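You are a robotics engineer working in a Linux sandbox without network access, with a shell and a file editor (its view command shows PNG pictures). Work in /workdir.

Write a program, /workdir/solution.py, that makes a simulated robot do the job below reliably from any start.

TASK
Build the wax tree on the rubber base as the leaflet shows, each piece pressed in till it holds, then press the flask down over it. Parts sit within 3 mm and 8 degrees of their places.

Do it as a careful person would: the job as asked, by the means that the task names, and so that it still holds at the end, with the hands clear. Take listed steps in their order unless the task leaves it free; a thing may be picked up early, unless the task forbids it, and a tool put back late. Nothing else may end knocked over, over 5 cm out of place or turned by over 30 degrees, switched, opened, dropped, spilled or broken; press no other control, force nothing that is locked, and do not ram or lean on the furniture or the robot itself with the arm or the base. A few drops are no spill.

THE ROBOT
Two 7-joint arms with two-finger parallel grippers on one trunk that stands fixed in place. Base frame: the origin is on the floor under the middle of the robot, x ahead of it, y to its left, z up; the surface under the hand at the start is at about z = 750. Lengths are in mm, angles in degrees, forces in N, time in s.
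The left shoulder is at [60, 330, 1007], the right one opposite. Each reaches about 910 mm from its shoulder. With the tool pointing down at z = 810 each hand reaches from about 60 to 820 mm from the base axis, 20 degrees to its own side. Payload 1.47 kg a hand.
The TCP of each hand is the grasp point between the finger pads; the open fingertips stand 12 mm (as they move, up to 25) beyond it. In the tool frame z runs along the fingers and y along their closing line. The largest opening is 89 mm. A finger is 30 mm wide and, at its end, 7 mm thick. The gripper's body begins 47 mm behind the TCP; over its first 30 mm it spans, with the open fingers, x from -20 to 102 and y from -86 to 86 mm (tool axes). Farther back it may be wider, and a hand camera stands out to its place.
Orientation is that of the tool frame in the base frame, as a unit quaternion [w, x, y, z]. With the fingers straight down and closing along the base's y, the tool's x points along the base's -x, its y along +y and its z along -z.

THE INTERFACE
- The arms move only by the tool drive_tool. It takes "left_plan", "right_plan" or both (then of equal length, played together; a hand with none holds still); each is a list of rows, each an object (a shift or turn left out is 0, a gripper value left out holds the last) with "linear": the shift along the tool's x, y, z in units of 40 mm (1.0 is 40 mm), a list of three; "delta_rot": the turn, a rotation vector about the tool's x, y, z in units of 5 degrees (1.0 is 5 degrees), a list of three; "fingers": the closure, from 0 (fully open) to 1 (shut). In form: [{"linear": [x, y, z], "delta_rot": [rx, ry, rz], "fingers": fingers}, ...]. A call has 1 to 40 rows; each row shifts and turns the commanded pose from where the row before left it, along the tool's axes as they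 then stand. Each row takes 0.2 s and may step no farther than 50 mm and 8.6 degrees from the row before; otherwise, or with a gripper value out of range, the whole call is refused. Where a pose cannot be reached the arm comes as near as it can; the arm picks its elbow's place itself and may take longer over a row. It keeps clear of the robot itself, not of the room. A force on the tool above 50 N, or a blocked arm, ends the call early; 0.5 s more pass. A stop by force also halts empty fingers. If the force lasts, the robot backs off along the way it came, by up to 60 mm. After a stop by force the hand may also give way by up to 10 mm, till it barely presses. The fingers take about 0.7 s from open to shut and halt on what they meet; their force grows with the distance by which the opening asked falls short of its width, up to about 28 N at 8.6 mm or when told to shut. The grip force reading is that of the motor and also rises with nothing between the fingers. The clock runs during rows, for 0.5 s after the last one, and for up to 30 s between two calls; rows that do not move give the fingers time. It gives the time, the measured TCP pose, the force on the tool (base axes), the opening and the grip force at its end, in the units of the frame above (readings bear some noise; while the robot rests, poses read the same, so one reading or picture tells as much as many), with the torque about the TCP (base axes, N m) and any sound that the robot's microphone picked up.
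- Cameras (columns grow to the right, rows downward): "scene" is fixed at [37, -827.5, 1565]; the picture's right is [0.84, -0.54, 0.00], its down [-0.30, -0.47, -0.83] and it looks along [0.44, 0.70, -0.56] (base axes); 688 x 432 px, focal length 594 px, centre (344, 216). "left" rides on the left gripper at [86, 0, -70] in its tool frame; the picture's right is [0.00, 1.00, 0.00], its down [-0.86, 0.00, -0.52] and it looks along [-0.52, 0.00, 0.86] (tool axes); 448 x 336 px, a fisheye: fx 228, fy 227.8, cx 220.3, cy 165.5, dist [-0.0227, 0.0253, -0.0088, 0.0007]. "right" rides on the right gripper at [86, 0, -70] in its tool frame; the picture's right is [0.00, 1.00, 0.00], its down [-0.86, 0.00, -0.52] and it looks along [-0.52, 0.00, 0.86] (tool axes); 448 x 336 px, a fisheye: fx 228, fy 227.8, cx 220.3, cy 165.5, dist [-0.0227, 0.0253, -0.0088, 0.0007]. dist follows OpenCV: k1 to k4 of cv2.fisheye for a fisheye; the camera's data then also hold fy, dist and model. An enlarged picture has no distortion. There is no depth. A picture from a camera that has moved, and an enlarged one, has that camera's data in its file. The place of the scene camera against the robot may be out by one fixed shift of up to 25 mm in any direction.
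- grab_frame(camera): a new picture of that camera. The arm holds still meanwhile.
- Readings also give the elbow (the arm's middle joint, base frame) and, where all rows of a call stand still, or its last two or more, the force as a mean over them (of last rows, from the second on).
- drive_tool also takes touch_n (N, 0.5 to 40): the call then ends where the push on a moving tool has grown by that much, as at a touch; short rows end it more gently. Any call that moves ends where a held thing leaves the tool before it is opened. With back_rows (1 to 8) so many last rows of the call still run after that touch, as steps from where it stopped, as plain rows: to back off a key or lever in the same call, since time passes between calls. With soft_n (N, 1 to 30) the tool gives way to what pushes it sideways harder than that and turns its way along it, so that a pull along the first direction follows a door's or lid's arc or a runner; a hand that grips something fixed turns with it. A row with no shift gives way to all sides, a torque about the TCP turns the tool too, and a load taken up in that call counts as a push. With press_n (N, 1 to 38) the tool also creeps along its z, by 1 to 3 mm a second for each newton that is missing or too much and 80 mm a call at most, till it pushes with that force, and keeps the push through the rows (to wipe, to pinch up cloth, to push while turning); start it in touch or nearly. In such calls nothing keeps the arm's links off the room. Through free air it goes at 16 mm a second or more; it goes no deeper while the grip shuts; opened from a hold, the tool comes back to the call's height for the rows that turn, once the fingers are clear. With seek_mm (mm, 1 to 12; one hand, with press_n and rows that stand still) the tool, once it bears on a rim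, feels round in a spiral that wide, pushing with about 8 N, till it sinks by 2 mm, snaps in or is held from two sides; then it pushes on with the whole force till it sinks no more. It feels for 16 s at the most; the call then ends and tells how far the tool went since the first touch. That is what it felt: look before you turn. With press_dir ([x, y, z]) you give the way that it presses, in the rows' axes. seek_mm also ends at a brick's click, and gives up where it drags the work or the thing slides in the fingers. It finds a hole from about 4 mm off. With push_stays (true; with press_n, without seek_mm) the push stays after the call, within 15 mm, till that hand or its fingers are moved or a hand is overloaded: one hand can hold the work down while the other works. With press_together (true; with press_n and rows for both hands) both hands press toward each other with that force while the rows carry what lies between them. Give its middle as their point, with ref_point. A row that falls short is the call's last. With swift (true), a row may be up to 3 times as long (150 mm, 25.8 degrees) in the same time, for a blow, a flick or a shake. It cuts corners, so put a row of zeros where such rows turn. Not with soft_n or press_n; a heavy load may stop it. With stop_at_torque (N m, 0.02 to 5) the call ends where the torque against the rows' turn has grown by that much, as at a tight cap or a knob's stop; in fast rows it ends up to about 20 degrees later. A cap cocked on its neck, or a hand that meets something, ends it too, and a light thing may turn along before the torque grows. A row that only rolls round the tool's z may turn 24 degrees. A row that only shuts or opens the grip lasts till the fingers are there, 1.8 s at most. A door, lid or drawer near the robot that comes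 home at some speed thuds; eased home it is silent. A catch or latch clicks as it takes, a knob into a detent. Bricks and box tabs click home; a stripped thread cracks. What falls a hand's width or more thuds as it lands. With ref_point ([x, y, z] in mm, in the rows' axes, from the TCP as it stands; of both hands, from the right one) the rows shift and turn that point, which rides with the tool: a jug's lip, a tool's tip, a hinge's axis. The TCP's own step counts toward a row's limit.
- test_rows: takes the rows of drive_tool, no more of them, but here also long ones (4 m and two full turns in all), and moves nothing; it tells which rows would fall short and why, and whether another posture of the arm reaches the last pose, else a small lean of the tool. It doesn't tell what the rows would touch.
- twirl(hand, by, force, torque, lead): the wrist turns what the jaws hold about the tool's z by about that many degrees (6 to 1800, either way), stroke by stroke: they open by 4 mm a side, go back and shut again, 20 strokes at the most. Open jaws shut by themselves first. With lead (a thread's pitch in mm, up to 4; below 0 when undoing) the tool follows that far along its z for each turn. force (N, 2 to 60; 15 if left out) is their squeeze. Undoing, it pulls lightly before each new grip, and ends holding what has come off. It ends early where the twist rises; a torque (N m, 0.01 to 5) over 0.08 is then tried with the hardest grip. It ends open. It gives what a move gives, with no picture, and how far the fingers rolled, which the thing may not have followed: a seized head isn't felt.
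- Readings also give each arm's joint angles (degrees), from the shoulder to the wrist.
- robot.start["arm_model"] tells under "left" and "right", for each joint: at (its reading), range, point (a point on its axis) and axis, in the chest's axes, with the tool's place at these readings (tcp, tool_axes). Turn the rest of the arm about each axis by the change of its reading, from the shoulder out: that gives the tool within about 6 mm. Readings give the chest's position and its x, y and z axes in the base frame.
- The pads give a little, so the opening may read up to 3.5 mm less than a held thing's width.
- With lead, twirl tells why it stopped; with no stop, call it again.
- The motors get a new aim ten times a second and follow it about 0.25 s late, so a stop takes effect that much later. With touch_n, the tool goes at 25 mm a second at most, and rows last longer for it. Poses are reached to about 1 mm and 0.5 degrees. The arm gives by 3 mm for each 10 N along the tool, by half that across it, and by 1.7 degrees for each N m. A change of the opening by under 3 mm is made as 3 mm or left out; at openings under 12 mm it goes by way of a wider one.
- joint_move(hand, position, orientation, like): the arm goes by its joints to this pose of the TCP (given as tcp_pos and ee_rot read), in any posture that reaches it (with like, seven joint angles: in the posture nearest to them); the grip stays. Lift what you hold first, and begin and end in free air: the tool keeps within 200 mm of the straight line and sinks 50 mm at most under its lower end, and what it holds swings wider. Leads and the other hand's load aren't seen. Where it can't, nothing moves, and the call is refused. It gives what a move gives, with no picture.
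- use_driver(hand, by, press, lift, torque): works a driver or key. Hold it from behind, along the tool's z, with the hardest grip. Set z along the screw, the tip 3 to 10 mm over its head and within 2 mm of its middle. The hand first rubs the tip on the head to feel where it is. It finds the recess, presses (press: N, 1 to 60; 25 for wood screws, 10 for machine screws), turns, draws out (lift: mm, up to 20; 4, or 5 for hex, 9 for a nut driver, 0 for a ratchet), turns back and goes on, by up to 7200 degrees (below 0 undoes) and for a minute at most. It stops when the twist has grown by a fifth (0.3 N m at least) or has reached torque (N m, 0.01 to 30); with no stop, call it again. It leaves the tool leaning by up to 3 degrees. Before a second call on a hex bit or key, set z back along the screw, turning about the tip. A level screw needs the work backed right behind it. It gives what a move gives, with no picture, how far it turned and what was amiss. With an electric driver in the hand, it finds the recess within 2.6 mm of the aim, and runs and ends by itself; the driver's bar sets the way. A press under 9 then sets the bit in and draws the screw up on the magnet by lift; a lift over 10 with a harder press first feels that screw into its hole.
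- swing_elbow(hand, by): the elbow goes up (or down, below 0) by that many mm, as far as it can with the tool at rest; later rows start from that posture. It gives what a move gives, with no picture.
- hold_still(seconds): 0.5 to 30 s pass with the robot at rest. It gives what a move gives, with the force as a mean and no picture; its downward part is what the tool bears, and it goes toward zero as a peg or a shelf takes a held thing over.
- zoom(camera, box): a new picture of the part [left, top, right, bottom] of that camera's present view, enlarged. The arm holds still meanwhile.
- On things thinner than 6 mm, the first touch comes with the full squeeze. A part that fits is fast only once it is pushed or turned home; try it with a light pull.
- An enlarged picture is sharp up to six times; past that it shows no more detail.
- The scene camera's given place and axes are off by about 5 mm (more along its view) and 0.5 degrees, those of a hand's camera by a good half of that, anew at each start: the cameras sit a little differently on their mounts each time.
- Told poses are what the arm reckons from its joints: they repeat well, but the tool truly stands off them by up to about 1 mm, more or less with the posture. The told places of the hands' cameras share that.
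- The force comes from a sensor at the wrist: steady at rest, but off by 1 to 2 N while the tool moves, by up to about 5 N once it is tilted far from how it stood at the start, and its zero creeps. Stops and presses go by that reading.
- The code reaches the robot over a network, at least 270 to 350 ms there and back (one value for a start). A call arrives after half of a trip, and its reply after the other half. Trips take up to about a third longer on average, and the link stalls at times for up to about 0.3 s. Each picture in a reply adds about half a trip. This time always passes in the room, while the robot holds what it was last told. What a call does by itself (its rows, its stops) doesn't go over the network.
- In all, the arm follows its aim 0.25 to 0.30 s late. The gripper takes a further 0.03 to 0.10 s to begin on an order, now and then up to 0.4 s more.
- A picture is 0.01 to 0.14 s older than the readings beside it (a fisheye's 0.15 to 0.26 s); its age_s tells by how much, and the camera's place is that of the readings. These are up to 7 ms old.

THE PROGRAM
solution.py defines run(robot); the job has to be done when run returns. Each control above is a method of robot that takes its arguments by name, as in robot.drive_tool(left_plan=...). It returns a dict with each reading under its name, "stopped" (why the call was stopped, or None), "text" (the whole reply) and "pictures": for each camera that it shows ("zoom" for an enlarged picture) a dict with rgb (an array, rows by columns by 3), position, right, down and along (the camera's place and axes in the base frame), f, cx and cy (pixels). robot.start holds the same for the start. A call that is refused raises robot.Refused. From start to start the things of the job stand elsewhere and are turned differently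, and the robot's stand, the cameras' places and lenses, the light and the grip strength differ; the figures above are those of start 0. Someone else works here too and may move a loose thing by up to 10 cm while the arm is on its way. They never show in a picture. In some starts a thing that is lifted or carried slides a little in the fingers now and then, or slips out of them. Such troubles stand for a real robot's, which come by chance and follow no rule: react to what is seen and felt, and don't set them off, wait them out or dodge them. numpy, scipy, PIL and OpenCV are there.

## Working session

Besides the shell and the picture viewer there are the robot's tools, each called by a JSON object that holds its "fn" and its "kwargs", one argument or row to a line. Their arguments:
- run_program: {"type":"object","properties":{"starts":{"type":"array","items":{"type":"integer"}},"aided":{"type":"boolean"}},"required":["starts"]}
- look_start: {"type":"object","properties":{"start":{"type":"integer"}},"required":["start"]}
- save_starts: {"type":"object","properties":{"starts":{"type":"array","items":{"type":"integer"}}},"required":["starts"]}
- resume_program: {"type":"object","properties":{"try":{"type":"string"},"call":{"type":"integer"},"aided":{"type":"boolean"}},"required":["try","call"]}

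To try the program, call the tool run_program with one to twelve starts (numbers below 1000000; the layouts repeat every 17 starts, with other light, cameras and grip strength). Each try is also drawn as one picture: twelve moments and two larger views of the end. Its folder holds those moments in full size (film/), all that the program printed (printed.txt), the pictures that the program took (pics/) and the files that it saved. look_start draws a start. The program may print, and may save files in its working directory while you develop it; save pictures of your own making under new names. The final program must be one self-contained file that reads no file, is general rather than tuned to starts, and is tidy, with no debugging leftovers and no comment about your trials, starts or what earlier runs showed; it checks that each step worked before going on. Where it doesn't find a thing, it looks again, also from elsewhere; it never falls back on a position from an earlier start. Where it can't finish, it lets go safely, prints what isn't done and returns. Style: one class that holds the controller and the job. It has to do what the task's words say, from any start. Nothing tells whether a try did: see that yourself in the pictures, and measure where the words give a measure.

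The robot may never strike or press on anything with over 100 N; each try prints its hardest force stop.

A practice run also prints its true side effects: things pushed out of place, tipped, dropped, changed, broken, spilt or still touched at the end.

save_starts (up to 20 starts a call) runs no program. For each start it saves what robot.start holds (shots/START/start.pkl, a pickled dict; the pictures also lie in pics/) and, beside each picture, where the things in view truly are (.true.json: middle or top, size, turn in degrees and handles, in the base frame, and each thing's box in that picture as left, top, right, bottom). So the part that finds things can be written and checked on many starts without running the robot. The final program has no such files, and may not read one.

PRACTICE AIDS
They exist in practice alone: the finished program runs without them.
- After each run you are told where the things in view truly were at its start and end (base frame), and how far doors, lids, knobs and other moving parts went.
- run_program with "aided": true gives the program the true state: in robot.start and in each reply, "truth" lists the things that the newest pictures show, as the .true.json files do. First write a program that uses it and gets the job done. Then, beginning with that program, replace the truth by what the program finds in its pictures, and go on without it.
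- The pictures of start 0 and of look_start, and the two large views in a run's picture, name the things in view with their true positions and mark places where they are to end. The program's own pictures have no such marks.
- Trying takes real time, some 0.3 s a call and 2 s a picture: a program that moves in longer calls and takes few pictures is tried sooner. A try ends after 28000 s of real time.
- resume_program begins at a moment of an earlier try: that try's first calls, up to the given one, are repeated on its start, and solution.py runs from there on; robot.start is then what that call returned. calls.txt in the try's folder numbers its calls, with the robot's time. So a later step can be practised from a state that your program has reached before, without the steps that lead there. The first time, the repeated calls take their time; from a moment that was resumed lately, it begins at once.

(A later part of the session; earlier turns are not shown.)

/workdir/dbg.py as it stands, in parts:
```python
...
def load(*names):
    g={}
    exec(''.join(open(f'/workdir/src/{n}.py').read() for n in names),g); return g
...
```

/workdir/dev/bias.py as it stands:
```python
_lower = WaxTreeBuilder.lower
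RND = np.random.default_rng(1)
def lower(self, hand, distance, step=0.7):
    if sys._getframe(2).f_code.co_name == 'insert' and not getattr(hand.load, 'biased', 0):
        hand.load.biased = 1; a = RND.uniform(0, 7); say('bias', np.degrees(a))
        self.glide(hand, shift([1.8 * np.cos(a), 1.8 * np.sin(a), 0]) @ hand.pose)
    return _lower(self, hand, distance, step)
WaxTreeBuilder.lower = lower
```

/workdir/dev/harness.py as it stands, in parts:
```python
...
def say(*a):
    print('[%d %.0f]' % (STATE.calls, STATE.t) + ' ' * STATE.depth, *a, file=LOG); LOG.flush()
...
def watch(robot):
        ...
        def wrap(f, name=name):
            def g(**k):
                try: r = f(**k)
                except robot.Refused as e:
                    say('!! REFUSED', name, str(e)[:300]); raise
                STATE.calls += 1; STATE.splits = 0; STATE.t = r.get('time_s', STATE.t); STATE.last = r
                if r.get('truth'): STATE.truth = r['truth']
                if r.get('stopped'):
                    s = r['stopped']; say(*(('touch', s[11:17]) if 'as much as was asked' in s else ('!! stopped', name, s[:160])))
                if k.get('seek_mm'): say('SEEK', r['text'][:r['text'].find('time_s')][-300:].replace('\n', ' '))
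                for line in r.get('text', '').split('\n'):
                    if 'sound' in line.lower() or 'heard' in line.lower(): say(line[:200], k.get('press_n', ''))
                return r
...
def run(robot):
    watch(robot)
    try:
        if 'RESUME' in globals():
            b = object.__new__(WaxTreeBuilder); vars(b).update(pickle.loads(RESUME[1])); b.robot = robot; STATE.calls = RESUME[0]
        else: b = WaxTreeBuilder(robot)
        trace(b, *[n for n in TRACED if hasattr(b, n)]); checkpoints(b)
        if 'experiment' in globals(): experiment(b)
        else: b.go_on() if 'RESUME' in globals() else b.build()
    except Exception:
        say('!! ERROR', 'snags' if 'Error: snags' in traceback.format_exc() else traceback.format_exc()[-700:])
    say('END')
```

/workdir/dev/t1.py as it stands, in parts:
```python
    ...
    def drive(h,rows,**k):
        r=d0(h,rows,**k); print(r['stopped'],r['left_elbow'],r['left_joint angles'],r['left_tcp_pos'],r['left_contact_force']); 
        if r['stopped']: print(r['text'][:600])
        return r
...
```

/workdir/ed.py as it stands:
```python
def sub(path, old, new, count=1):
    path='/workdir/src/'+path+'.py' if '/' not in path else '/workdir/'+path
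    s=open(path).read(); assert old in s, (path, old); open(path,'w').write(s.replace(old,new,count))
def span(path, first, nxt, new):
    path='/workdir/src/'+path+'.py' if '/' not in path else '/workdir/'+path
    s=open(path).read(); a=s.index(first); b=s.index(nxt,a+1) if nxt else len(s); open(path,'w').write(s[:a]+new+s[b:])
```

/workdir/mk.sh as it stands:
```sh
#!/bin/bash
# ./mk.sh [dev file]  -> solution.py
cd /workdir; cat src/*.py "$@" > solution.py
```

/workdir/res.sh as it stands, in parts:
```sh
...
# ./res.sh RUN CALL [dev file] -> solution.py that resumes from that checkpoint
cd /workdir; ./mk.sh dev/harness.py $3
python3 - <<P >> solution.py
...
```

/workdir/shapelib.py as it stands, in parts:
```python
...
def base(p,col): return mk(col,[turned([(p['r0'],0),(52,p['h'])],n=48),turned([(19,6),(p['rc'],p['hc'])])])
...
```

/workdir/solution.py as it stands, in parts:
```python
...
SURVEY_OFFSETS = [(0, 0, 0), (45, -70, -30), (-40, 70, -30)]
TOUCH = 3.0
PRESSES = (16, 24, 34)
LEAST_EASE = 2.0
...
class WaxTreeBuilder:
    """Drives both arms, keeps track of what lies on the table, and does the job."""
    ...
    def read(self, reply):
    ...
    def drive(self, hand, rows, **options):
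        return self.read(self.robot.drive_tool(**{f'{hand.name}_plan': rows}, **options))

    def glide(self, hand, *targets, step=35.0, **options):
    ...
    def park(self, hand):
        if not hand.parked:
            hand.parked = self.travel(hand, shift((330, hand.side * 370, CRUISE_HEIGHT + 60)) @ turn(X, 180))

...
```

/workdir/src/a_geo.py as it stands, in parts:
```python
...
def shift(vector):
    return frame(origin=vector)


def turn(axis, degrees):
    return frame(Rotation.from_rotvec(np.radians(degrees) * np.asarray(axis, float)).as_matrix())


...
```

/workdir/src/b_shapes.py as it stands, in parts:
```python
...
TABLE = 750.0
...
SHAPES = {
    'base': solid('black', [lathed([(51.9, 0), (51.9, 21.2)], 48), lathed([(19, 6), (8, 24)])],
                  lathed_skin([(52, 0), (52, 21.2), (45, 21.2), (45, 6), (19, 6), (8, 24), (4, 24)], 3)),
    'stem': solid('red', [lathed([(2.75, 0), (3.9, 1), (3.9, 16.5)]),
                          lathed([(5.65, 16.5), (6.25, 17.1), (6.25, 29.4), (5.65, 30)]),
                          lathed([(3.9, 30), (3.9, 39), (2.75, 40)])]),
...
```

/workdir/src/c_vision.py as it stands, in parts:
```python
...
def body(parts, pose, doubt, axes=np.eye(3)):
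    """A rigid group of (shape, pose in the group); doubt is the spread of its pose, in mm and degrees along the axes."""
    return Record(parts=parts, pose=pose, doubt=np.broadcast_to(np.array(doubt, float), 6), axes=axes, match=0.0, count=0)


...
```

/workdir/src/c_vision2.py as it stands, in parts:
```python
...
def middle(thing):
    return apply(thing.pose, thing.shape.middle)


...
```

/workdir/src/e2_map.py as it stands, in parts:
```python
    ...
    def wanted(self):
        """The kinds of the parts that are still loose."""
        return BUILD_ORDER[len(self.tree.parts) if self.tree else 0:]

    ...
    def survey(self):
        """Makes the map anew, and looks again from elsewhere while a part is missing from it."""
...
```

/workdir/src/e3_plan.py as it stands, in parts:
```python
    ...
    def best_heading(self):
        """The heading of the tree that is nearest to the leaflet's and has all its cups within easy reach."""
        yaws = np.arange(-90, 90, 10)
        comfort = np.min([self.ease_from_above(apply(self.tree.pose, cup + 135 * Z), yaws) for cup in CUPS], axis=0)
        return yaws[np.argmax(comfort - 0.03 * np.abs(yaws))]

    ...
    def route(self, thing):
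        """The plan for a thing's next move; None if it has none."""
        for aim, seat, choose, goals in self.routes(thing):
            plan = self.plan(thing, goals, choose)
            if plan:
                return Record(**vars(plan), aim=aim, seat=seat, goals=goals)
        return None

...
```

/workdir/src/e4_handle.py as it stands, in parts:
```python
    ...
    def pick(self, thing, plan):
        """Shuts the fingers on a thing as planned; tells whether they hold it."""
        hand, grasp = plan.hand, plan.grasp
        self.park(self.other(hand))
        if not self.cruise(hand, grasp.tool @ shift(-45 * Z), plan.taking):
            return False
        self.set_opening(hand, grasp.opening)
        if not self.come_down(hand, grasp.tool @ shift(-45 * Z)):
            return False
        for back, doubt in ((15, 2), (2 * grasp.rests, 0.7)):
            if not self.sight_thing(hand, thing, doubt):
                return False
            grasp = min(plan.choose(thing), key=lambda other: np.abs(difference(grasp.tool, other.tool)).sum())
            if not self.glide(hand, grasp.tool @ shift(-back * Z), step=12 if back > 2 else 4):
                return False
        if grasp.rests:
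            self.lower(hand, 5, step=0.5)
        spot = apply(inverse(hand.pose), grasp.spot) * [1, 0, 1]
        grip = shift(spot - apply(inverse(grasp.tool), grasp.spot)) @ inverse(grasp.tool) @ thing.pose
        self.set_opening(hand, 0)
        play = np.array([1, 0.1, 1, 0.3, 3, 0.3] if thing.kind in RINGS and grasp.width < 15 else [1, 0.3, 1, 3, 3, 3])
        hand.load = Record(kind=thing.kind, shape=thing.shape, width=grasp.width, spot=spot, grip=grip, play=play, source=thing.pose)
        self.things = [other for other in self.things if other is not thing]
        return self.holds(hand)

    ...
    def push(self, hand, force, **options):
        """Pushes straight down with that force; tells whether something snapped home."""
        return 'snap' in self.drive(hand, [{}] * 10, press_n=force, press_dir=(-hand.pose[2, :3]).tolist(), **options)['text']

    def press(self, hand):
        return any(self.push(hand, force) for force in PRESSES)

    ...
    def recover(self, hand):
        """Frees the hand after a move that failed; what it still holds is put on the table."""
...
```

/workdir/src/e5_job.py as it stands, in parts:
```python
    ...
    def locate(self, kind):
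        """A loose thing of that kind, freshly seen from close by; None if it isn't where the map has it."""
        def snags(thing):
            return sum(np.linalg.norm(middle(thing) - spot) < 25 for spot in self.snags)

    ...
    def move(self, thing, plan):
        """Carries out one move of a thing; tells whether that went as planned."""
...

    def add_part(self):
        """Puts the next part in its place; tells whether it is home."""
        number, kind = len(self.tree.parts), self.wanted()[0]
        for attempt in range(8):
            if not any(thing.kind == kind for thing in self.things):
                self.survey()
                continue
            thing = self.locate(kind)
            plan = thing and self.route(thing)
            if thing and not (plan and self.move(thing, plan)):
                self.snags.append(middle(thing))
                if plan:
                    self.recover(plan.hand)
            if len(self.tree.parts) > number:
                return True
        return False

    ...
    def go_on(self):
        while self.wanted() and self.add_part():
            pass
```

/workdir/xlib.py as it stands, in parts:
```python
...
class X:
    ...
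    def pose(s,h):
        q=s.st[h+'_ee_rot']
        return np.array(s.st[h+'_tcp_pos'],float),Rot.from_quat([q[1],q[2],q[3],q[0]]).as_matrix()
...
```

```bash
cd /workdir && cat src/c_vision2.py src/d_grasp.py
```

```text
# ---------------------------------------------------------------- finding things

# How each kind of thing can lie: its tilt, and the height of what it rests on.
RESTING = {'stem': [(90, 0)], 'signet': [(85, 0)], 'dome': [(82, 0)], 'band': [(0, 5), (88, 0)],
           'red tier': [(0, 0), (0, BOARD_HEIGHT), (-110, 0)], 'yellow tier': [(0, 0), (0, BOARD_HEIGHT), (-114, 0)]}


def pixel_grid(view, spacing=1):
    rows, columns = np.mgrid[:view.size[0]:spacing, :view.size[1]:spacing]
    return np.dstack([columns, rows]) + (spacing - 1) / 2


def screen_off(view, screens):
    """Adds screens to a view, and notes which of its pixels are still free of them."""
    view.screens = view.screens + screens
    spots = at_height(view, pixel_grid(view, 4), TABLE + 10)
    hidden = screened(view, spots.reshape(-1, 3)).reshape(spots.shape[:2])
    view.free = cv2.resize(np.uint8(hidden), view.size[::-1], interpolation=cv2.INTER_NEAREST) == 0


def middle(thing):
    return apply(thing.pose, thing.shape.middle)


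def laid(kind, spot, yaw, tilt, support=0):
    """The pose of a thing that rests with its middle over a spot."""
    pose = turn(Z, yaw) @ turn(Y, tilt)
    shape = SHAPES[kind]
    return shift([*(spot - apply(pose, shape.middle))[:2], TABLE + support - apply(pose, shape.points)[:, 2].min()]) @ pose


def thing_at(kind, pose, doubt):
    showing = sunk(SHAPES[kind], PEG_DEPTH) if kind == 'band' and pose[2, 2] > 0.7 else SHAPES[kind]
    return Record(kind=kind, shape=SHAPES[kind], score=0.0, seat=None, **vars(body([(showing, np.eye(4))], pose, doubt)))


def patches(view, colour):
    """The patches of a colour that have the size of a part, as masks."""
    scale = project(view, at_height(view, np.array(view.size[::-1]) / 2, TABLE))[1] / view.f
    share = likeness(view, colour) * view.free
    coloured = share > {'blue': 0.15, 'yellow': 0.2}.get(colour, 0.4)
    gap = 12 if colour == 'yellow' else 4
    count, labels = cv2.connectedComponents(cv2.dilate(np.uint8(coloured), np.ones((int(gap / scale) + 1,) * 2)))
    masks = (coloured & (labels == label) for label in range(1, count))
    return [mask for mask in masks if 25 < mask.sum() * scale ** 2 < 3000 and share[mask].max() > 0.6
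            and mask[2:-2, 2:-2].sum() == mask.sum()]


def recognise(view, colour, patch):
    """The thing of that colour whose silhouette best explains a patch of the picture, with its score."""
    def centre(mask):
        moments = cv2.moments(np.uint8(mask), True)
        return np.array([moments['m10'], moments['m01']]) / max(moments['m00'], 1)

    def overlap(mask):
        return np.count_nonzero(mask & patch) / np.count_nonzero((mask & view.free) | patch)

    seen, things = centre(patch), []
    for kind, tilt, support in ((kind, *way) for kind in RESTING if SHAPES[kind].colour == colour for way in RESTING[kind]):
        shape, guesses = SHAPES[kind], []
        height = apply(laid(kind, np.zeros(3), 0, tilt, support), shape.middle)[2]
        spot = at_height(view, seen, height)
        for yaw in np.arange(0, 360 if tilt else shape.period, 15):
            pose = laid(kind, spot, yaw, tilt, support)
            mask, slide = paint(view, [(shape, pose)])[0] > 0, 0
            for _ in range(3):
                step = np.int32(np.round(seen - centre(mask & view.free)))
                mask, slide = np.roll(mask, step, axis=(1, 0)), slide + step
            guesses.append((overlap(mask), shift(at_height(view, seen + slide, height) - spot) @ pose))
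        lean = 15 if 'tier' in kind else 4
        for share, pose in sorted(guesses, key=lambda guess: -guess[0])[:3]:
            thing = thing_at(kind, pose, (5, 5, lean / 3, lean, lean, 15))
            if share > 0.2:
                fit([thing], [view], (5, 4, 3, 2, 1.2))
                thing.score = overlap(paint(view, [(shape, thing.pose)])[0] > 0) * (0.5 + 0.5 * thing.match)
            things.append(thing)
    return max(things, key=lambda thing: thing.score)


def edge_field(view):
    """For each pixel how much darker it is than its surroundings, and its edge's strength along a doubled angle."""
    tone = np.dstack([np.log(view.light + 20), 4 * view.hue])
    across, down = (cv2.Sobel(tone, cv2.CV_32F, *order, scale=1 / 8) for order in ((1, 0), (0, 1)))
    strength = (across ** 2 + down ** 2).sum(axis=2) + 0.02 ** 2
    dark = np.clip(cv2.GaussianBlur(tone[..., 0], (0, 0), view.f / 40) - tone[..., 0], -0.1, 0.3) / 0.2
    field = np.dstack([dark, (across ** 2 - down ** 2).sum(axis=2) / strength, 2 * (across * down).sum(axis=2) / strength])
    return np.float32(field * view.free[..., None])


def flask_scores(view, field, poses):
    """How well each pose of the flask fits: by the edges along its rims and sides, and by its rows of holes."""
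    eye = np.einsum('nij,ni->nj', poses[:, :3, :3], view.pose[:3, 3] - poses[:, :3, 3])
    bearing = np.arctan2(eye[:, 1], eye[:, 0])[:, None]
    spread = np.arccos(FLASK_RADIUS / np.maximum(np.hypot(eye[:, 0], eye[:, 1]), FLASK_RADIUS))[:, None]

    def pixels(angle, height):
        local = np.stack(np.broadcast_arrays(FLASK_RADIUS * np.cos(angle), FLASK_RADIUS * np.sin(angle), height), axis=-1)
        return project(view, local @ poses[:, :3, :3].transpose(0, 2, 1) + poses[:, None, :3, 3])[0]

    def values(places):
        return sample(field, places) * in_picture(view, places)[..., None]

    def edge(line):
        way = np.diff(line, axis=1) @ np.array([1, 1j])
        return -np.mean(values((line[:, 1:] + line[:, :-1]) / 2)[..., 1:] @ np.array([1, -1j]) * np.exp(2j * np.angle(way)), axis=1).real

    near = bearing + spread * np.linspace(-0.95, 0.95, 30)
    far = bearing + np.pi + (np.pi - spread) * np.linspace(-0.95, 0.95, 40)
    facing = sum(edge(pixels(bearing + side * spread, np.linspace(0, FLASK_LENGTH, 25))) for side in (1, -1))
    inside = 0
    for end, band, opens in ((0, FLASK_BAND, eye[:, 2] < 0), (FLASK_LENGTH, FLASK_LENGTH - FLASK_BAND, eye[:, 2] > FLASK_LENGTH)):
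        facing += edge(pixels(near, end)) + 0.5 * edge(pixels(near, band))
        inside += opens * edge(pixels(far, end))
    round_about = bearing + 0.7 * spread * np.linspace(-1, 1, 30)
    dark = sum(values(pixels(round_about, FLASK_LENGTH / 2 + row * FLASK_HOLE_PITCH))[..., 0] for row in range(-2, 3))
    holes = np.abs(np.mean((dark - dark.mean(axis=1, keepdims=True)) * np.exp(1j * FLASK_HOLES * round_about), axis=1))
    return (np.minimum(spread[:, 0], 1) * facing + inside) / 5, holes / 2


def fit_flask(view, field, pose, doubt, pivot=None, axes=np.eye(3)):
    """Narrows a cloud of poses, spread by doubt about a pivot or the flask's middle, down to the one that fits best."""
    doubt = np.add(doubt, 1e-4)
    random, mean, spread = np.random.default_rng(0), np.zeros(6), np.diag(doubt ** 2)
    centre = apply(pose, SHAPES['flask'].middle)
    pivot, scale = centre if pivot is None else pivot, project(view, centre)[1] / view.f
    for _ in range(9):
        changes = random.multivariate_normal(mean, spread, 300)
        spins = Rotation.from_rotvec(changes[:, 3:] @ axes.T, degrees=True).as_matrix()
        poses = np.tile(pose, (len(changes), 1, 1))
        poses[:, :3, :3], poses[:, :3, 3] = spins @ pose[:3, :3], pivot + changes[:, :3] @ axes.T + spins @ (pose[:3, 3] - pivot)
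        blurred = cv2.GaussianBlur(field, (0, 0), np.clip(0.15 * np.sqrt(np.trace(spread)) / scale, 1, 6))
        edges, holes = flask_scores(view, blurred, poses)
        best = np.argsort(0.002 * np.sum((changes / doubt) ** 2, axis=1) - edges - holes)[:25]
        spread, mean = np.cov(changes[best].T) + 0.1 * spread, changes[best].mean(axis=0)
    flask = thing_at('flask', poses[best[0]], doubt)
    flask.match, flask.score = edges[best[0]], np.sqrt(max(edges[best[0]] * holes[best[0]], 0))
    return flask


def find_flask(view):
    """The flask, lying or standing, where grey specks lie thickest in the picture."""
    field = edge_field(view)
    scale = (view.pose[2, 3] - TABLE - 70) / view.f
    smooth = cv2.GaussianBlur(field[..., 0], (0, 0), 2.5 / scale)
    bends = [cv2.Sobel(smooth, cv2.CV_32F, *order) for order in ((2, 0), (0, 2), (1, 1))]
    specks = np.maximum(-(bends[0] + bends[1]) - np.hypot(bends[0] - bends[1], 2 * bends[2]), 0)
    specks = cv2.GaussianBlur(specks * cv2.erode(likeness(view, 'grey'), np.ones((5, 5))), (0, 0), 25 / scale)
    spot = at_height(view, np.unravel_index(specks.argmax(), specks.shape)[::-1], TABLE + 70)
    spot += 25 * unit(spot - view.pose[:3, 3])
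    flasks = [fit_flask(view, field, laid('flask', spot, yaw, 90), (10, 10, 0, 0, 0, 10)) for yaw in range(0, 180, 30)]
    flasks.append(fit_flask(view, field, laid('flask', spot, 0, 0), (20, 20, 0, 0, 0, 0)))
    best = max(flasks, key=lambda flask: flask.score)
    flasks = [fit_flask(view, field, best.pose @ shift(row * FLASK_HOLE_PITCH * Z), best.doubt / 3)
              for row in ((-1, 0, 1) if best.pose[2, 2] < 0.5 else (0,))]
    return max(flasks, key=lambda flask: flask.score)


def brightness_steps(views, spots, way):
    """How much brighter the table plane looks just beyond each spot than just before it."""
    total, count = 0, 0
    for view in views:
        before, beyond = (project(view, spots + reach * way)[0] for reach in (-4, 5))
        shown = np.prod([in_picture(view, pixels) * sample(np.float32(view.free), pixels) for pixels in (before, beyond)], axis=0)
        total += shown * np.clip(np.log((sample(view.light, beyond) + 5) / (sample(view.light, before) + 5)), -0.3, 0.3)
        count += shown
    return total / np.maximum(count, 1)


def find_leaflet(views):
    """The pose of the middle of the leaflet's lower edge, x pointing into it; None where it doesn't show."""
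    best, found = 0.08, None
    depths, sides = np.arange(520, 1000, 3.0), np.arange(-500, 800, 5.0)
    for yaw in range(-30, 31, 2):
        spots = apply(turn(Z, yaw), np.dstack(np.broadcast_arrays(depths[:, None], sides, TABLE)))
        steps = cv2.blur(np.float32(brightness_steps(views, spots, turn(Z, yaw)[:3, 0])), (int(LEAFLET_WIDTH / 5), 1),
                         borderType=cv2.BORDER_CONSTANT)
        if steps.max() > best:
            best, found = steps.max(), shift(spots.reshape(-1, 3)[steps.argmax()]) @ turn(Z, yaw)
    return found


def find_wall(views):
    """The y of the table's left edge, where the wall stands, or of as much of the table as shows."""
    sides = np.arange(440, 640, 2.0)
    spots = np.dstack(np.broadcast_arrays(np.arange(500, 880, 5.0), sides[:, None], TABLE))
    steps = np.percentile(brightness_steps(views, spots, Y), 25, axis=1)
    return sides[steps.argmax()] - 4 if steps.max() > 0.08 else sides[-1]


MAP_CELL = 3.0
MAP = np.dstack(np.broadcast_arrays(np.arange(200, 950, MAP_CELL)[:, None], np.arange(-450, 680, MAP_CELL), TABLE + BOARD_HEIGHT))


def find_base(view):
    """The base, where a black disc of its size shows best on the table."""
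    pixels = project(view, MAP)[0]
    shown = in_picture(view, pixels) * sample(np.float32(view.free), pixels)
    black = shown * sample(likeness(view, 'black'), pixels)
    radius = MAP_CELL * np.hypot(*np.mgrid[-24:25, -24:25])
    inside, around = (np.float32(zone / zone.sum()) for zone in (radius < 50, (radius > 58) & (radius < 72)))
    disc = cv2.filter2D(black, -1, inside) - cv2.filter2D(black + 0.7 * (1 - shown), -1, around)
    base = thing_at('base', shift(MAP.reshape(-1, 3)[disc.argmax()] - BOARD_HEIGHT * Z), (5, 5, 0.3, 0.1, 0.1, 0))
    fit([base], [view], (8, 5, 3, 2, 1.2))
    base.score = disc.max() * base.match
    return base


def wood_in(view):
    """For each cell of the map how much a board shows there, and whether the cell is in view."""
    top, foot = project(view, MAP)[0], project(view, MAP - BOARD_HEIGHT * Z)[0]
    shown = in_picture(view, top) * in_picture(view, foot) * sample(np.float32(view.free), top) > 0.9
    return shown * np.minimum(sample(likeness(view, 'wood'), top), sample(likeness(view, 'wood'), foot)), shown


def board_cells(wood):
    """The cells of the map that the boards cover, filled in where things stand on them."""
    solid_wood = cv2.morphologyEx(np.uint8(wood > 0.35), cv2.MORPH_OPEN, np.ones((5, 5)))
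    cells = np.zeros(wood.shape, np.uint8)
    for contour in cv2.findContours(solid_wood, cv2.RETR_EXTERNAL, cv2.CHAIN_APPROX_SIMPLE)[0]:
        if cv2.contourArea(contour) * MAP_CELL ** 2 > 1500:
            cv2.fillConvexPoly(cells, cv2.convexHull(contour), 1)
    return cells > 0


# ---------------------------------------------------------------- grasps

RINGS = ('band', 'signet', 'dome')
# The thickness by which a standing ring is held, and the heights on it that the fingertips may have.
FACES = {'band': (5.4, (21, 24, 27)), 'signet': (9.9, (25, 28)), 'dome': (12.0, (24, 27))}


def lowest(thing):
    return apply(thing.pose, thing.shape.points)[:, 2].min()


def stands(thing):
    return abs(thing.pose[2, 2]) > 0.7


def release_opening(width):
    return max(width + 4, 12.5)


def room_merit(room):
    return 3 * np.sqrt(np.clip(room, 0, 4))


def grasp_record(tool, spot, width, merit, spare=7.0, rests=False):
    """A grasp: the fingers come with so much to spare, and rest on what the thing lies on or not."""
    return Record(tool=tool, spot=spot, width=width, opening=width + spare, merit=merit, rests=rests)


def low_grasps(thing, height, width, rolls, pitches, offsets, spare=7.0):
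    """Grasps of a lying thing at a height on its axis, with the fingertips beside it on the table.

    At no roll the camera is over the thing's upper end; a pitch above zero takes the camera down.
    """
    found, floor, spot = [], lowest(thing), apply(thing.pose, height * Z)
    for roll, pitch in itertools.product(rolls, pitches):
        forward = apply(turn(Z, roll), unit(thing.pose[:3, 2] * [1, 1, 0]))
        pointing = -np.cos(np.radians(pitch)) * Z - np.sin(np.radians(pitch)) * forward
        for across in offsets:
            tool = grip_pose(spot, np.cross(forward, Z), pointing, width, 0, across)
            depth = (floor + 0.3 - finger_bottom(tool, width)) / pointing[2]
            if depth > min(2, width / 3):
                merit = min(depth, 4) - 0.015 * across ** 2 - 0.04 * abs(wrapped(roll, 180)) - 0.03 * abs(pitch)
                found.append(grasp_record(tool @ shift(depth * Z), spot, width, merit, spare, rests=True))
    return found


def top_grasps(thing, width, heights, yaws, pitches, offsets=(0,), spare=7.5):
    """Grasps of a standing thing from above, with the fingertips at one of these heights on it."""
    found = []
    for yaw, height, pitch, across in itertools.product(yaws, heights, pitches, offsets):
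        axes = thing.pose @ shift((height + 6) * Z) @ turn(Z, yaw) @ turn(Y, pitch)
        tool = grip_pose(axes[:3, 3], axes[:3, 1], -axes[:3, 2], width, 6, across)
        merit = 5 - 0.1 * abs(pitch) - 0.2 * (height - heights[0]) - 0.03 * across ** 2
        found.append(grasp_record(tool, axes[:3, 3], width, merit, spare))
    return found


def flask_grasps(thing):
    """Grasps of the flask's wall at either end: one finger inside, one outside."""
    found = []
    for end, yaw in itertools.product(thing.pose @ FLASK_ENDS, range(0, 360, 15)):
        place = end @ turn(Z, yaw) @ shift((FLASK_RADIUS - 1.8, 0, 10))
        for side, pitch in itertools.product((1, -1), (0, -15, 15, -30, 30)):
            tool = grip_pose(place[:3, 3], side * place[:3, 0], (place @ turn(X, pitch))[:3, 2], 4, 12)
            found.append(grasp_record(tool, place[:3, 3], 4, 4 - 0.1 * abs(pitch) + 2 * max(place[2, 0], abs(place[2, 2])), spare=16))
    return found


def grasps(thing):
    """The ways to take a thing so that it can be set upright."""
    if thing.kind == 'flask':
        return flask_grasps(thing)
    if thing.kind in RINGS:
        if stands(thing):
            return top_grasps(thing, *FACES[thing.kind], (90, -90), (0, -15, 15, 30), (0, -4, 4, -8, 8))
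        rolls = (0, -45, 45) if thing.kind == 'band' else (0, -12, 12, -24, 24)
        return low_grasps(thing, RING_CENTRE, 2 * RING_RADIUS, rolls, (0, 6, 12, 20), (0, -4, 4, -7, 7, 10))
    if stands(thing):
        return top_grasps(thing, 12.7, (19, 22) if thing.kind == 'stem' else (22, 27), range(0, 360, 12), (0, 15, 30), spare=10)
    return low_grasps(thing, 25 if thing.kind == 'stem' else 30, 12.6, (0,), (10, 20, 24, 28, 32), (0, 5, 7, 9))


def rough_grasps(thing):
    """More ways to take a thing, good enough to move it to a better place."""
    if stands(thing):
        return top_grasps(thing, 20, (20,), (0, 180), (0, 15, 30, 45), (0, -6, 6)) if thing.kind in RINGS else []
    pitches, offsets = (0, 15, -12, -24, -36), (0, -6, 6, -9, 9, -11)
    if thing.kind in RINGS:
        return low_grasps(thing, RING_CENTRE, 2 * RING_RADIUS, range(0, 360, 45 if thing.kind == 'band' else 15), pitches, offsets)
    return low_grasps(thing, 23 if thing.kind == 'stem' else 30, 12.6, (0, 180, -15, 15, 165, 195), pitches, offsets, spare=12)


def peg_grasps(thing):
    """Grasps of a lying ring by its peg, to get it out of a tight place."""
    if stands(thing) or thing.kind not in RINGS:
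        return []
    return low_grasps(thing, 6, 3.5, (0, 180), (0, -10, 10), (-10, 10), spare=9)
```

```bash
cd /workdir && cat src/d_arm.py
```

```text
# ---------------------------------------------------------------- gripper and arm

FULL_OPENING = 88.8
FINGER_HALF_WIDTH = 16.0
FINGER_CORNER = 4.0
CAMERA = frame(np.c_[Y, unit([-0.8558, 0, -0.5174]), unit([-0.5174, 0, 0.8558])], (86.2, 0, -70))


def fingertip(opening):
    """How far the fingertips stand beyond the TCP; they swing on 55 mm links."""
    return np.sqrt(55 ** 2 - (opening / 2 - 8.93) ** 2) - 30.04


def finger_shape(opening):
    """The two fingers' ends as a hand camera sees them."""
    tip, pieces = fingertip(opening), []
    for half, corner, short, inner, outer in ((15, 4, 0.7, 0.25, 1), (17.2, 4, 1.2, 1, 6.4), (9.4, 9.4, 7.2, 6.4, 13.4)):
        rim = [(half - corner + corner * np.cos(a), tip - short - corner + corner * np.sin(a))
               for a in np.linspace(0, np.pi / 2, 5)] + [(half, tip - 36)]
        slab = np.array([(side * x, opening / 2 + y, z) for side in (1, -1) for x, z in rim for y in (inner, outer)])
        pieces += [slab, slab * [1, -1, 1]]
    return solid('black', pieces, skin=np.zeros((0, 3)))


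def gripper_boxes(opening):
    """Boxes (low, high) round the +y half of the hand, the finger first; the bulky ones have room to spare."""
    tip, gap = fingertip(opening), opening / 2
    return np.array([
        [(-13, gap, tip - 48), (13, gap + 6.5, tip)],
        [(-16, gap, tip - 48), (16, gap + 6.5, tip - 2)],
        [(-6, gap, tip - 48), (6, gap + 13, tip - 6.5)],
        [(-9.5, gap, tip - 48), (9.5, gap + 13, tip - 10)],
        [(-20, gap, -55), (20, gap + 24, tip - 34)],
        [(-14, 0, -85), (14, gap + 52, -18)],
        [(-28, 0, -100), (30, 56, -42)],
        [(-66, 0, -135), (0, 26, -66)],
        [(-46, 0, -160), (46, 54, -80)],
        [(62, 0, -112), (116, 26, -52)],
        [(0, 0, -160), (95, 14, -90)],
        [(-58, 0, -305), (58, 58, -145)]], float)


def hand_screens(tool, opening, margin):
    """The fingers, their links and the gripper's body, as boxes that hide what lies behind them."""
    boxes = gripper_boxes(opening)[:7]
    boxes[5, 0, 1], boxes[6, 1] = opening / 2, (20, 90, -47)
    boxes += margin * np.array([(-1, 0, -1), (1, 1, 1)])
    return [(tool, np.minimum(*box * side), np.maximum(*box * side)) for box in boxes for side in ([1, 1, 1], [1, -1, 1])]


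def clearance(tools, opening, points, most=15.0):
    """For each tool pose the least distance from the hand to the points; below zero where they meet."""
    boxes = gripper_boxes(opening)
    middles, halves = np.float32(boxes.mean(axis=1)), np.float32(boxes[:, 1] - boxes[:, 0]) / 2
    points = np.float32(points)
    least = np.full(len(tools), most)
    for index, tool in enumerate(np.float32(tools)):
        local = (points - tool[:3, 3]) @ tool[:3, :3]
        local[:, 1] = np.abs(local[:, 1])
        near = (local[:, 2] < 25 + most) & (local[:, 1] < opening / 2 + 60 + most) & (np.abs(local[:, 0] - 25) < 91 + most)
        if near.any():
            beyond = np.abs(local[near, None] - middles) - halves
            distance = np.linalg.norm(np.maximum(beyond, 0), axis=2) + np.minimum(beyond.max(axis=2), 0)
            least[index] = min(most, distance.min())
    return least


def hand_corners(tools, opening, first=0):
    """The corners of the hand's boxes, from the given box on, for each tool pose."""
    corners = np.vstack([box_corners((low[0], -high[1], low[2]), high) for low, high in gripper_boxes(opening)[first:]])
    return corners @ tools[:, :3, :3].transpose(0, 2, 1) + tools[:, None, :3, 3]


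def finger_bottom(tool, opening):
    """The height of the lowest point of the fingers, whose corners are rounded."""
    up = tool[2, :3]
    return (tool[2, 3] - (FINGER_HALF_WIDTH - FINGER_CORNER) * abs(up[0]) - (opening / 2 + 6) * abs(up[1])
            + (fingertip(opening) - FINGER_CORNER) * up[2] - FINGER_CORNER * np.hypot(up[0], up[2]))


def grip_pose(spot, closing, pointing, opening, depth, across=0.0):
    """The tool pose that has the spot between the pads: so deep behind the tips, so far off their middle."""
    pointing = unit(pointing - closing * (pointing @ closing))
    side = np.cross(closing, pointing)
    return frame(np.c_[side, closing, pointing], spot - across * side - (fingertip(opening) - depth) * pointing)


def gaze_pose(eye, azimuth, elevation):
    """The tool pose that puts the hand's camera at a place, upright and looking down by the elevation."""
    return shift(eye) @ turn(Z, azimuth) @ turn(Y, elevation) @ frame(np.c_[-Y, -Z, X]) @ inverse(CAMERA)


def read_arm(start, side):
    model = start['arm_model'][side]
    chest = frame(np.array(start['chest axes']).T, start['chest position'])
    axes = np.array(model['axis']) @ chest[:3, :3].T
    limits = np.array(model['range']) + [20, -20]
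    limits[1], limits[3] = (-100, 100), (28, 172)
    return Record(zero=np.array(model['at']), limits=limits, points=apply(chest, model['point']),
                  axes=axes / np.linalg.norm(axes, axis=1)[:, None],
                  tool=chest @ frame(Rotation.from_matrix(np.array(model['tool_axes']).T).as_matrix(), model['tcp']))


def arm_chain(arm, joints):
    """For rows of joint angles: a point on each joint's axis, the axes, and the tool's pose."""
    count = len(joints)
    rotation, origin = np.tile(np.eye(3), (count, 1, 1)), np.zeros((count, 3))
    points, axes = np.zeros((2, count, 7, 3))
    for k, angle in enumerate(np.radians(joints - arm.zero).T):
        points[:, k], axes[:, k] = rotation @ arm.points[k] + origin, rotation @ arm.axes[k]
        cross = np.cross(np.eye(3), arm.axes[k])
        rotation = rotation @ (np.eye(3) + np.sin(angle)[:, None, None] * cross
                               + (1 - np.cos(angle))[:, None, None] * (cross @ cross))
        origin = points[:, k] - rotation @ arm.points[k]
    tools = np.tile(np.eye(4), (count, 1, 1))
    tools[:, :3, :3], tools[:, :3, 3] = rotation @ arm.tool[:3, :3], rotation @ arm.tool[:3, 3] + origin
    return points, axes, tools


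def solve_arm(arm, tools, seeds, rounds=30):
    """Joint angles near the seeds for each tool pose, and whether they reach it.  The last joint may overrun."""
    joints = np.array(seeds, float)
    freedom = np.array([1, 1, 0.3, 1, 1, 1])
    for _ in range(rounds):
        points, axes, now = arm_chain(arm, joints)
        miss = np.c_[tools[:, :3, 3] - now[:, :3, 3], 250 * (tools[:, :3, 2] - now[:, :3, 2])]
        slope = np.concatenate([np.cross(axes, now[:, None, :3, 3] - points),
                                250 * np.cross(axes, now[:, None, :3, 2])], axis=2)[:, :6] * freedom[:, None]
        step = np.linalg.solve(slope @ slope.transpose(0, 2, 1) + 100 * np.eye(6), slope @ miss[..., None])[..., 0]
        step = np.degrees(step) * freedom
        joints[:, :6] += step * np.minimum(1, 20 / (np.abs(step).max(axis=1, keepdims=True) + 1e-9))
        joints[:, :6] = np.clip(joints[:, :6], *arm.limits[:6].T)
    _, axes, now = arm_chain(arm, joints)
    have, want = now[:, :3, 0], tools[:, :3, 0]
    joints[:, 6] += np.degrees(np.arctan2(np.sum(np.cross(have, want) * axes[:, 6], axis=1), np.sum(have * want, axis=1)))
    return joints, np.linalg.norm(miss, axis=1) < 2


def ease(arm, joints, wall):
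    """How comfortable postures are: about the degrees left to the nearest limit, less for a low or far-out elbow."""
    points = arm_chain(arm, joints)[0]
    margin = np.minimum(joints - arm.limits[:, 0], arm.limits[:, 1] - joints).min(axis=1)
    elbow, wrist = points[:, 3], points[:, 5]
    room = np.min([elbow[:, 2] - 1050, wrist[:, 2] - TABLE - 95, wall - 135 - elbow[:, 1], wall - 95 - wrist[:, 1],
                   np.linalg.norm((wrist - points[:, 0])[:, :2], axis=1) - 150], axis=0)
    return np.minimum(np.minimum(margin, room / 2), 25) - 0.02 * (np.abs(joints[:, 2]) + np.abs(joints[:, 4]))


def postures(arm, tools, wall):
    """The most comfortable elbow-up posture for each tool pose, and its ease (far below zero if out of reach)."""
    toward = tools[:, :3, 3] - 200 * tools[:, :3, 2] - arm.points[0]
    bearing = np.sign(arm.axes[0, 2]) * np.degrees(np.arctan2(toward[:, 1], toward[:, 0]))
    starts = np.array([(-0.6 * swivel, 10, swivel, 110, roll, 40, 0) for swivel in (-45, 0, 45) for roll in (-70, 0, 70)])
    seeds = starts + bearing[:, None, None] * np.eye(7)[0]
    joints, reached = solve_arm(arm, np.repeat(tools, len(starts), axis=0), seeds.reshape(-1, 7))
    joints[:, 6] = wrapped(joints[:, 6])
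    comfort = np.where(reached, ease(arm, joints, wall), -1000).reshape(len(tools), -1)
    return joints.reshape(len(tools), -1, 7)[np.arange(len(tools)), comfort.argmax(axis=1)], comfort.max(axis=1)
```

```bash
cd /workdir && python3 - <<'EOF'
from ed import *
span('e5_job','    def add_part(self):',None,'''    def start_tree(self, base):
        self.things = [thing for thing in self.things if thing is not base]
        self.tree = body([(SHAPES['base'], np.eye(4))], shift([*base.pose[:2, 3], TABLE]), 1)
        self.tree.pose = self.tree.pose @ turn(Z, self.best_heading())

    def add_part(self):
        """Puts the next part in its place; tells whether it is home."""
        left, kind = len(self.wanted()), self.wanted()[0]
        for _ in range(ATTEMPTS):
            if not any(thing.kind == kind for thing in self.things):
                self.survey()
                continue
            thing = self.locate(kind)
            if thing and kind == 'base':
                self.start_tree(thing)
            elif thing:
                plan = self.route(thing)
                if not (plan and self.move(thing, plan)):
                    self.snags.append(middle(thing))
                    if plan:
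                        self.recover(plan.hand)
            if len(self.wanted()) < left:
                return True
        return False

    def build(self):
        """Does the job as far as it can be done, and leaves the hands empty and clear."""
        while self.wanted() and self.add_part():
            pass
        for hand in self.hands:
            self.park(hand)
        if self.wanted():
            print('Not done; still to be put in:', ', '.join(self.wanted()))
        else:
            print('The tree is built and the flask is pressed down over it.')


def run(robot):
    WaxTreeBuilder(robot).build()
''')
sub('e1_control',"TOUCH = 3.0\n","ATTEMPTS = 9\nTOUCH = 3.0\n")
sub('e1_control',"""        return self.read(self.robot.drive_tool(**{f'{hand.name}_plan': rows}, **options))
""","""        reply = self.read(self.robot.drive_tool(**{f'{hand.name}_plan': rows}, **options))
        if hand.load and 'snap' in reply['text']:
            hand.load.home = True
        return reply
""")
sub('e4_handle',"play=play, source=thing.pose)","play=play,\n                           source=thing.pose, home=False)")
sub('e4_handle','''        """Pushes straight down with that force; tells whether something snapped home."""
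        return 'snap' in self.drive(hand, [{}] * 10, press_n=force, press_dir=(-hand.pose[2, :3]).tolist(), **options)['text']
''','''        """Pushes the load straight down with that force; tells whether it has snapped home."""
        self.drive(hand, [{}] * 10, press_n=force, press_dir=(-hand.pose[2, :3]).tolist(), **options)
        return hand.load.home
''')
sub('e4_handle',"return any(self.push(hand, force) for force in PRESSES)","return hand.load.home or any(self.push(hand, force) for force in PRESSES)")
sub('dev/harness.py',"b.go_on() if 'RESUME' in globals() else b.build()","b.build()")
EOF
./mk.sh dev/harness.py dev/bias.py && python3 -c "import solution" && rm -f log.txt; grep -rn "heard\|sound" runs/022*/log.txt | head -5; ls runs | tail -5
```

```text
runs/022_start1/log.txt:162:[350 596]   heard: snap 16
runs/022_start1/log.txt:182:[383 652]   heard: snap 24
runs/022_start1/log.txt:201:[413 705]   heard: snap 16
runs/022_start1/log.txt:241:[484 823]   heard: snap 16
runs/022_start1/log.txt:259:[514 876]   heard: snap 16
020_start0
021_start0
022_start1
022_start2
022_start3
```

```bash
cd /workdir && python3 - <<'EOF'
from ed import *
sub('e1_control',"if hand.load and 'snap' in reply['text']:","if hand.load and any('heard' in line and 'snap' in line for line in reply['text'].splitlines()):")
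sub('dev/harness.py',"say(line[:200], k.get('press_n', ''))","say(line[:200], k.get('press_n', ''), [(x, r[x]) for x in r if 'hear' in x or 'sound' in x])")
EOF
./mk.sh dev/harness.py dev/bias.py && python3 -c "import solution" && rm -f log.txt
```

```text
(no output)
```

{"fn": "run_program", "kwargs": {
  "starts": [1,4,5],
  "aided": true
}}

```text
start 1: the program ran to its end; ended at 1148 s after 620 calls; force stops 0; side effects: none; picture: runs/023_start1/film.png
truly, at the start (base frame, mm): rubber sprue base middle [613.0, 169.0, 762.0], turned -175.0 degrees; wax stem middle [457.0, 144.0, 756.0], turned 16.0 degrees; red wax tier middle [544.0, 441.0, 785.0], turned -12.0 degrees; wax band middle [485.0, 24.0, 772.0], turned -90.0 degrees; wax band middle [525.0, -24.0, 772.0], turned -90.0 degrees; wax band middle [565.0, 24.0, 772.0], turned -90.0 degrees; wax band middle [605.0, -24.0, 772.0], turned -90.0 degrees; wax band middle [645.0, 24.0, 772.0], turned -90.0 degrees; yellow wax tier middle [691.0, 422.0, 773.0], turned -85.0 degrees; wax signet middle [542.0, -68.0, 753.0], turned 125.0 degrees; wax signet middle [420.0, 0.0, 753.0], turned 148.0 degrees; wax signet middle [622.0, 81.0, 753.0], turned -172.0 degrees; wax signet middle [501.0, -143.0, 753.0], turned -3.0 degrees; wax signet middle [595.0, -178.0, 753.0], turned 14.0 degrees; wax dome middle [510.0, 147.0, 754.0], turned -5.0 degrees; perforated flask middle [674.0, -183.0, 794.0], turned -179.0 degrees
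truly, at the end (base frame, mm): rubber sprue base middle [618.0, 167.0, 762.0], turned -168.0 degrees; wax stem middle [618.0, 167.0, 778.0], turned -142.0 degrees; red wax tier middle [619.0, 169.0, 816.0], turned -19.0 degrees; wax band middle [626.0, 141.0, 811.0], turned -91.0 degrees; wax band middle [596.0, 151.0, 811.0], turned -92.0 degrees; wax band middle [627.0, 192.0, 811.0], turned -87.0 degrees; wax band middle [596.0, 183.0, 811.0], turned -92.0 degrees; wax band middle [645.0, 166.0, 811.0], turned 87.0 degrees; yellow wax tier middle [621.0, 167.0, 857.0], turned -91.0 degrees; wax signet middle [510.0, 277.0, 753.0], turned 90.0 degrees; wax signet middle [627.0, 192.0, 859.0], turned -94.0 degrees; wax signet middle [645.0, 166.0, 859.0], turned 88.0 degrees; wax signet middle [501.0, -143.0, 753.0], turned -3.0 degrees; wax signet middle [595.0, -178.0, 753.0], turned 14.0 degrees; wax dome middle [509.0, 147.0, 754.0], turned -5.0 degrees; perforated flask middle [674.0, -183.0, 794.0], turned -179.0 degrees

start 4: the program ran to its end; ended at 530 s after 296 calls; force stops 1, the hardest at 55 N; side effects: wax tier low is still touched; picture: runs/023_start4/film.png
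truly, at the start (base frame, mm): rubber sprue base middle [628.0, 33.0, 762.0], turned -95.0 degrees; wax stem middle [429.0, 141.0, 756.0], turned -71.0 degrees; red wax tier middle [416.0, 213.0, 778.0], turned 101.0 degrees; wax band middle [488.0, -70.0, 772.0], turned -95.0 degrees; wax band middle [523.0, -122.0, 772.0], turned -95.0 degrees; wax band middle [568.0, -78.0, 772.0], turned -95.0 degrees; wax band middle [603.0, -129.0, 772.0], turned -95.0 degrees; wax band middle [647.0, -85.0, 772.0], turned -95.0 degrees; yellow wax tier middle [659.0, 360.0, 778.0], turned 12.0 degrees; wax signet middle [432.0, 62.0, 753.0], turned -54.0 degrees; wax signet middle [517.0, 113.0, 753.0], turned 95.0 degrees; wax signet middle [537.0, 11.0, 753.0], turned -30.0 degrees; wax signet middle [461.0, -268.0, 753.0], turned -35.0 degrees; wax signet middle [736.0, 98.0, 753.0], turned 84.0 degrees; wax dome middle [473.0, -196.0, 754.0], turned 137.0 degrees; perforated flask middle [650.0, -259.0, 794.0], turned -138.0 degrees
truly, at the end (base frame, mm): rubber sprue base middle [500.0, 300.0, 762.0], turned 63.0 degrees; wax stem middle [500.0, 300.0, 778.0], turned 7.0 degrees; red wax tier middle [500.0, 300.0, 816.0], turned -153.0 degrees; wax band middle [475.0, 314.0, 810.0], turned 62.0 degrees; wax band middle [523.0, -121.0, 772.0], turned -95.0 degrees; wax band middle [480.0, 283.0, 812.0], turned -110.0 degrees; wax band middle [602.0, -128.0, 772.0], turned -95.0 degrees; wax band middle [503.0, 328.0, 810.0], turned -114.0 degrees; yellow wax tier middle [659.0, 360.0, 778.0], turned 12.0 degrees; wax signet middle [432.0, 62.0, 753.0], turned -54.0 degrees; wax signet middle [517.0, 113.0, 753.0], turned 95.0 degrees; wax signet middle [537.0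, 11.0, 753.0], turned -30.0 degrees; wax signet middle [461.0, -268.0, 753.0], turned -35.0 degrees; wax signet middle [736.0, 98.0, 753.0], turned 84.0 degrees; wax dome middle [473.0, -196.0, 754.0], turned 137.0 degrees; perforated flask middle [650.0, -259.0, 794.0], turned -138.0 degrees

start 5: the program ran to its end; ended at 862 s after 457 calls; force stops 0; side effects: none; picture: runs/023_start5/film.png
truly, at the start (base frame, mm): rubber sprue base middle [688.0, 179.0, 762.0], turned -13.0 degrees; wax stem middle [570.0, 157.0, 756.0], turned -30.0 degrees; red wax tier middle [750.0, 386.0, 784.0], turned 158.0 degrees; wax band middle [485.0, 24.0, 772.0], turned -90.0 degrees; wax band middle [525.0, -24.0, 772.0], turned -90.0 degrees; wax band middle [565.0, 24.0, 772.0], turned -90.0 degrees; wax band middle [605.0, -24.0, 772.0], turned -90.0 degrees; wax band middle [645.0, 24.0, 772.0], turned -90.0 degrees; yellow wax tier middle [477.0, 169.0, 773.0], turned 70.0 degrees; wax signet middle [691.0, -189.0, 753.0], turned 60.0 degrees; wax signet middle [445.0, -105.0, 753.0], turned 2.0 degrees; wax signet middle [563.0, 228.0, 753.0], turned 152.0 degrees; wax signet middle [715.0, 67.0, 753.0], turned -72.0 degrees; wax signet middle [563.0, 100.0, 753.0], turned 72.0 degrees; wax dome middle [480.0, 82.0, 754.0], turned 12.0 degrees; perforated flask middle [560.0, -142.0, 794.0], turned -167.0 degrees
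truly, at the end (base frame, mm): rubber sprue base middle [680.0, 171.0, 762.0], turned -8.0 degrees; wax stem middle [680.0, 171.0, 778.0], turned -166.0 degrees; red wax tier middle [678.0, 170.0, 816.0], turned 96.0 degrees; wax band middle [498.0, 261.0, 767.0], turned -135.0 degrees; wax band middle [524.0, -24.0, 772.0], turned -90.0 degrees; wax band middle [704.0, 157.0, 811.0], turned 59.0 degrees; wax band middle [604.0, -24.0, 772.0], turned -90.0 degrees; wax band middle [715.0, 170.0, 761.0], turned -7.0 degrees; yellow wax tier middle [477.0, 169.0, 773.0], turned 70.0 degrees; wax signet middle [691.0, -189.0, 753.0], turned 60.0 degrees; wax signet middle [445.0, -105.0, 753.0], turned 2.0 degrees; wax signet middle [563.0, 228.0, 753.0], turned 152.0 degrees; wax signet middle [715.0, 67.0, 753.0], turned -72.0 degrees; wax signet middle [563.0, 100.0, 753.0], turned 72.0 degrees; wax dome middle [480.0, 82.0, 754.0], turned 12.0 degrees; perforated flask middle [560.0, -142.0, 794.0], turned -167.0 degrees
```

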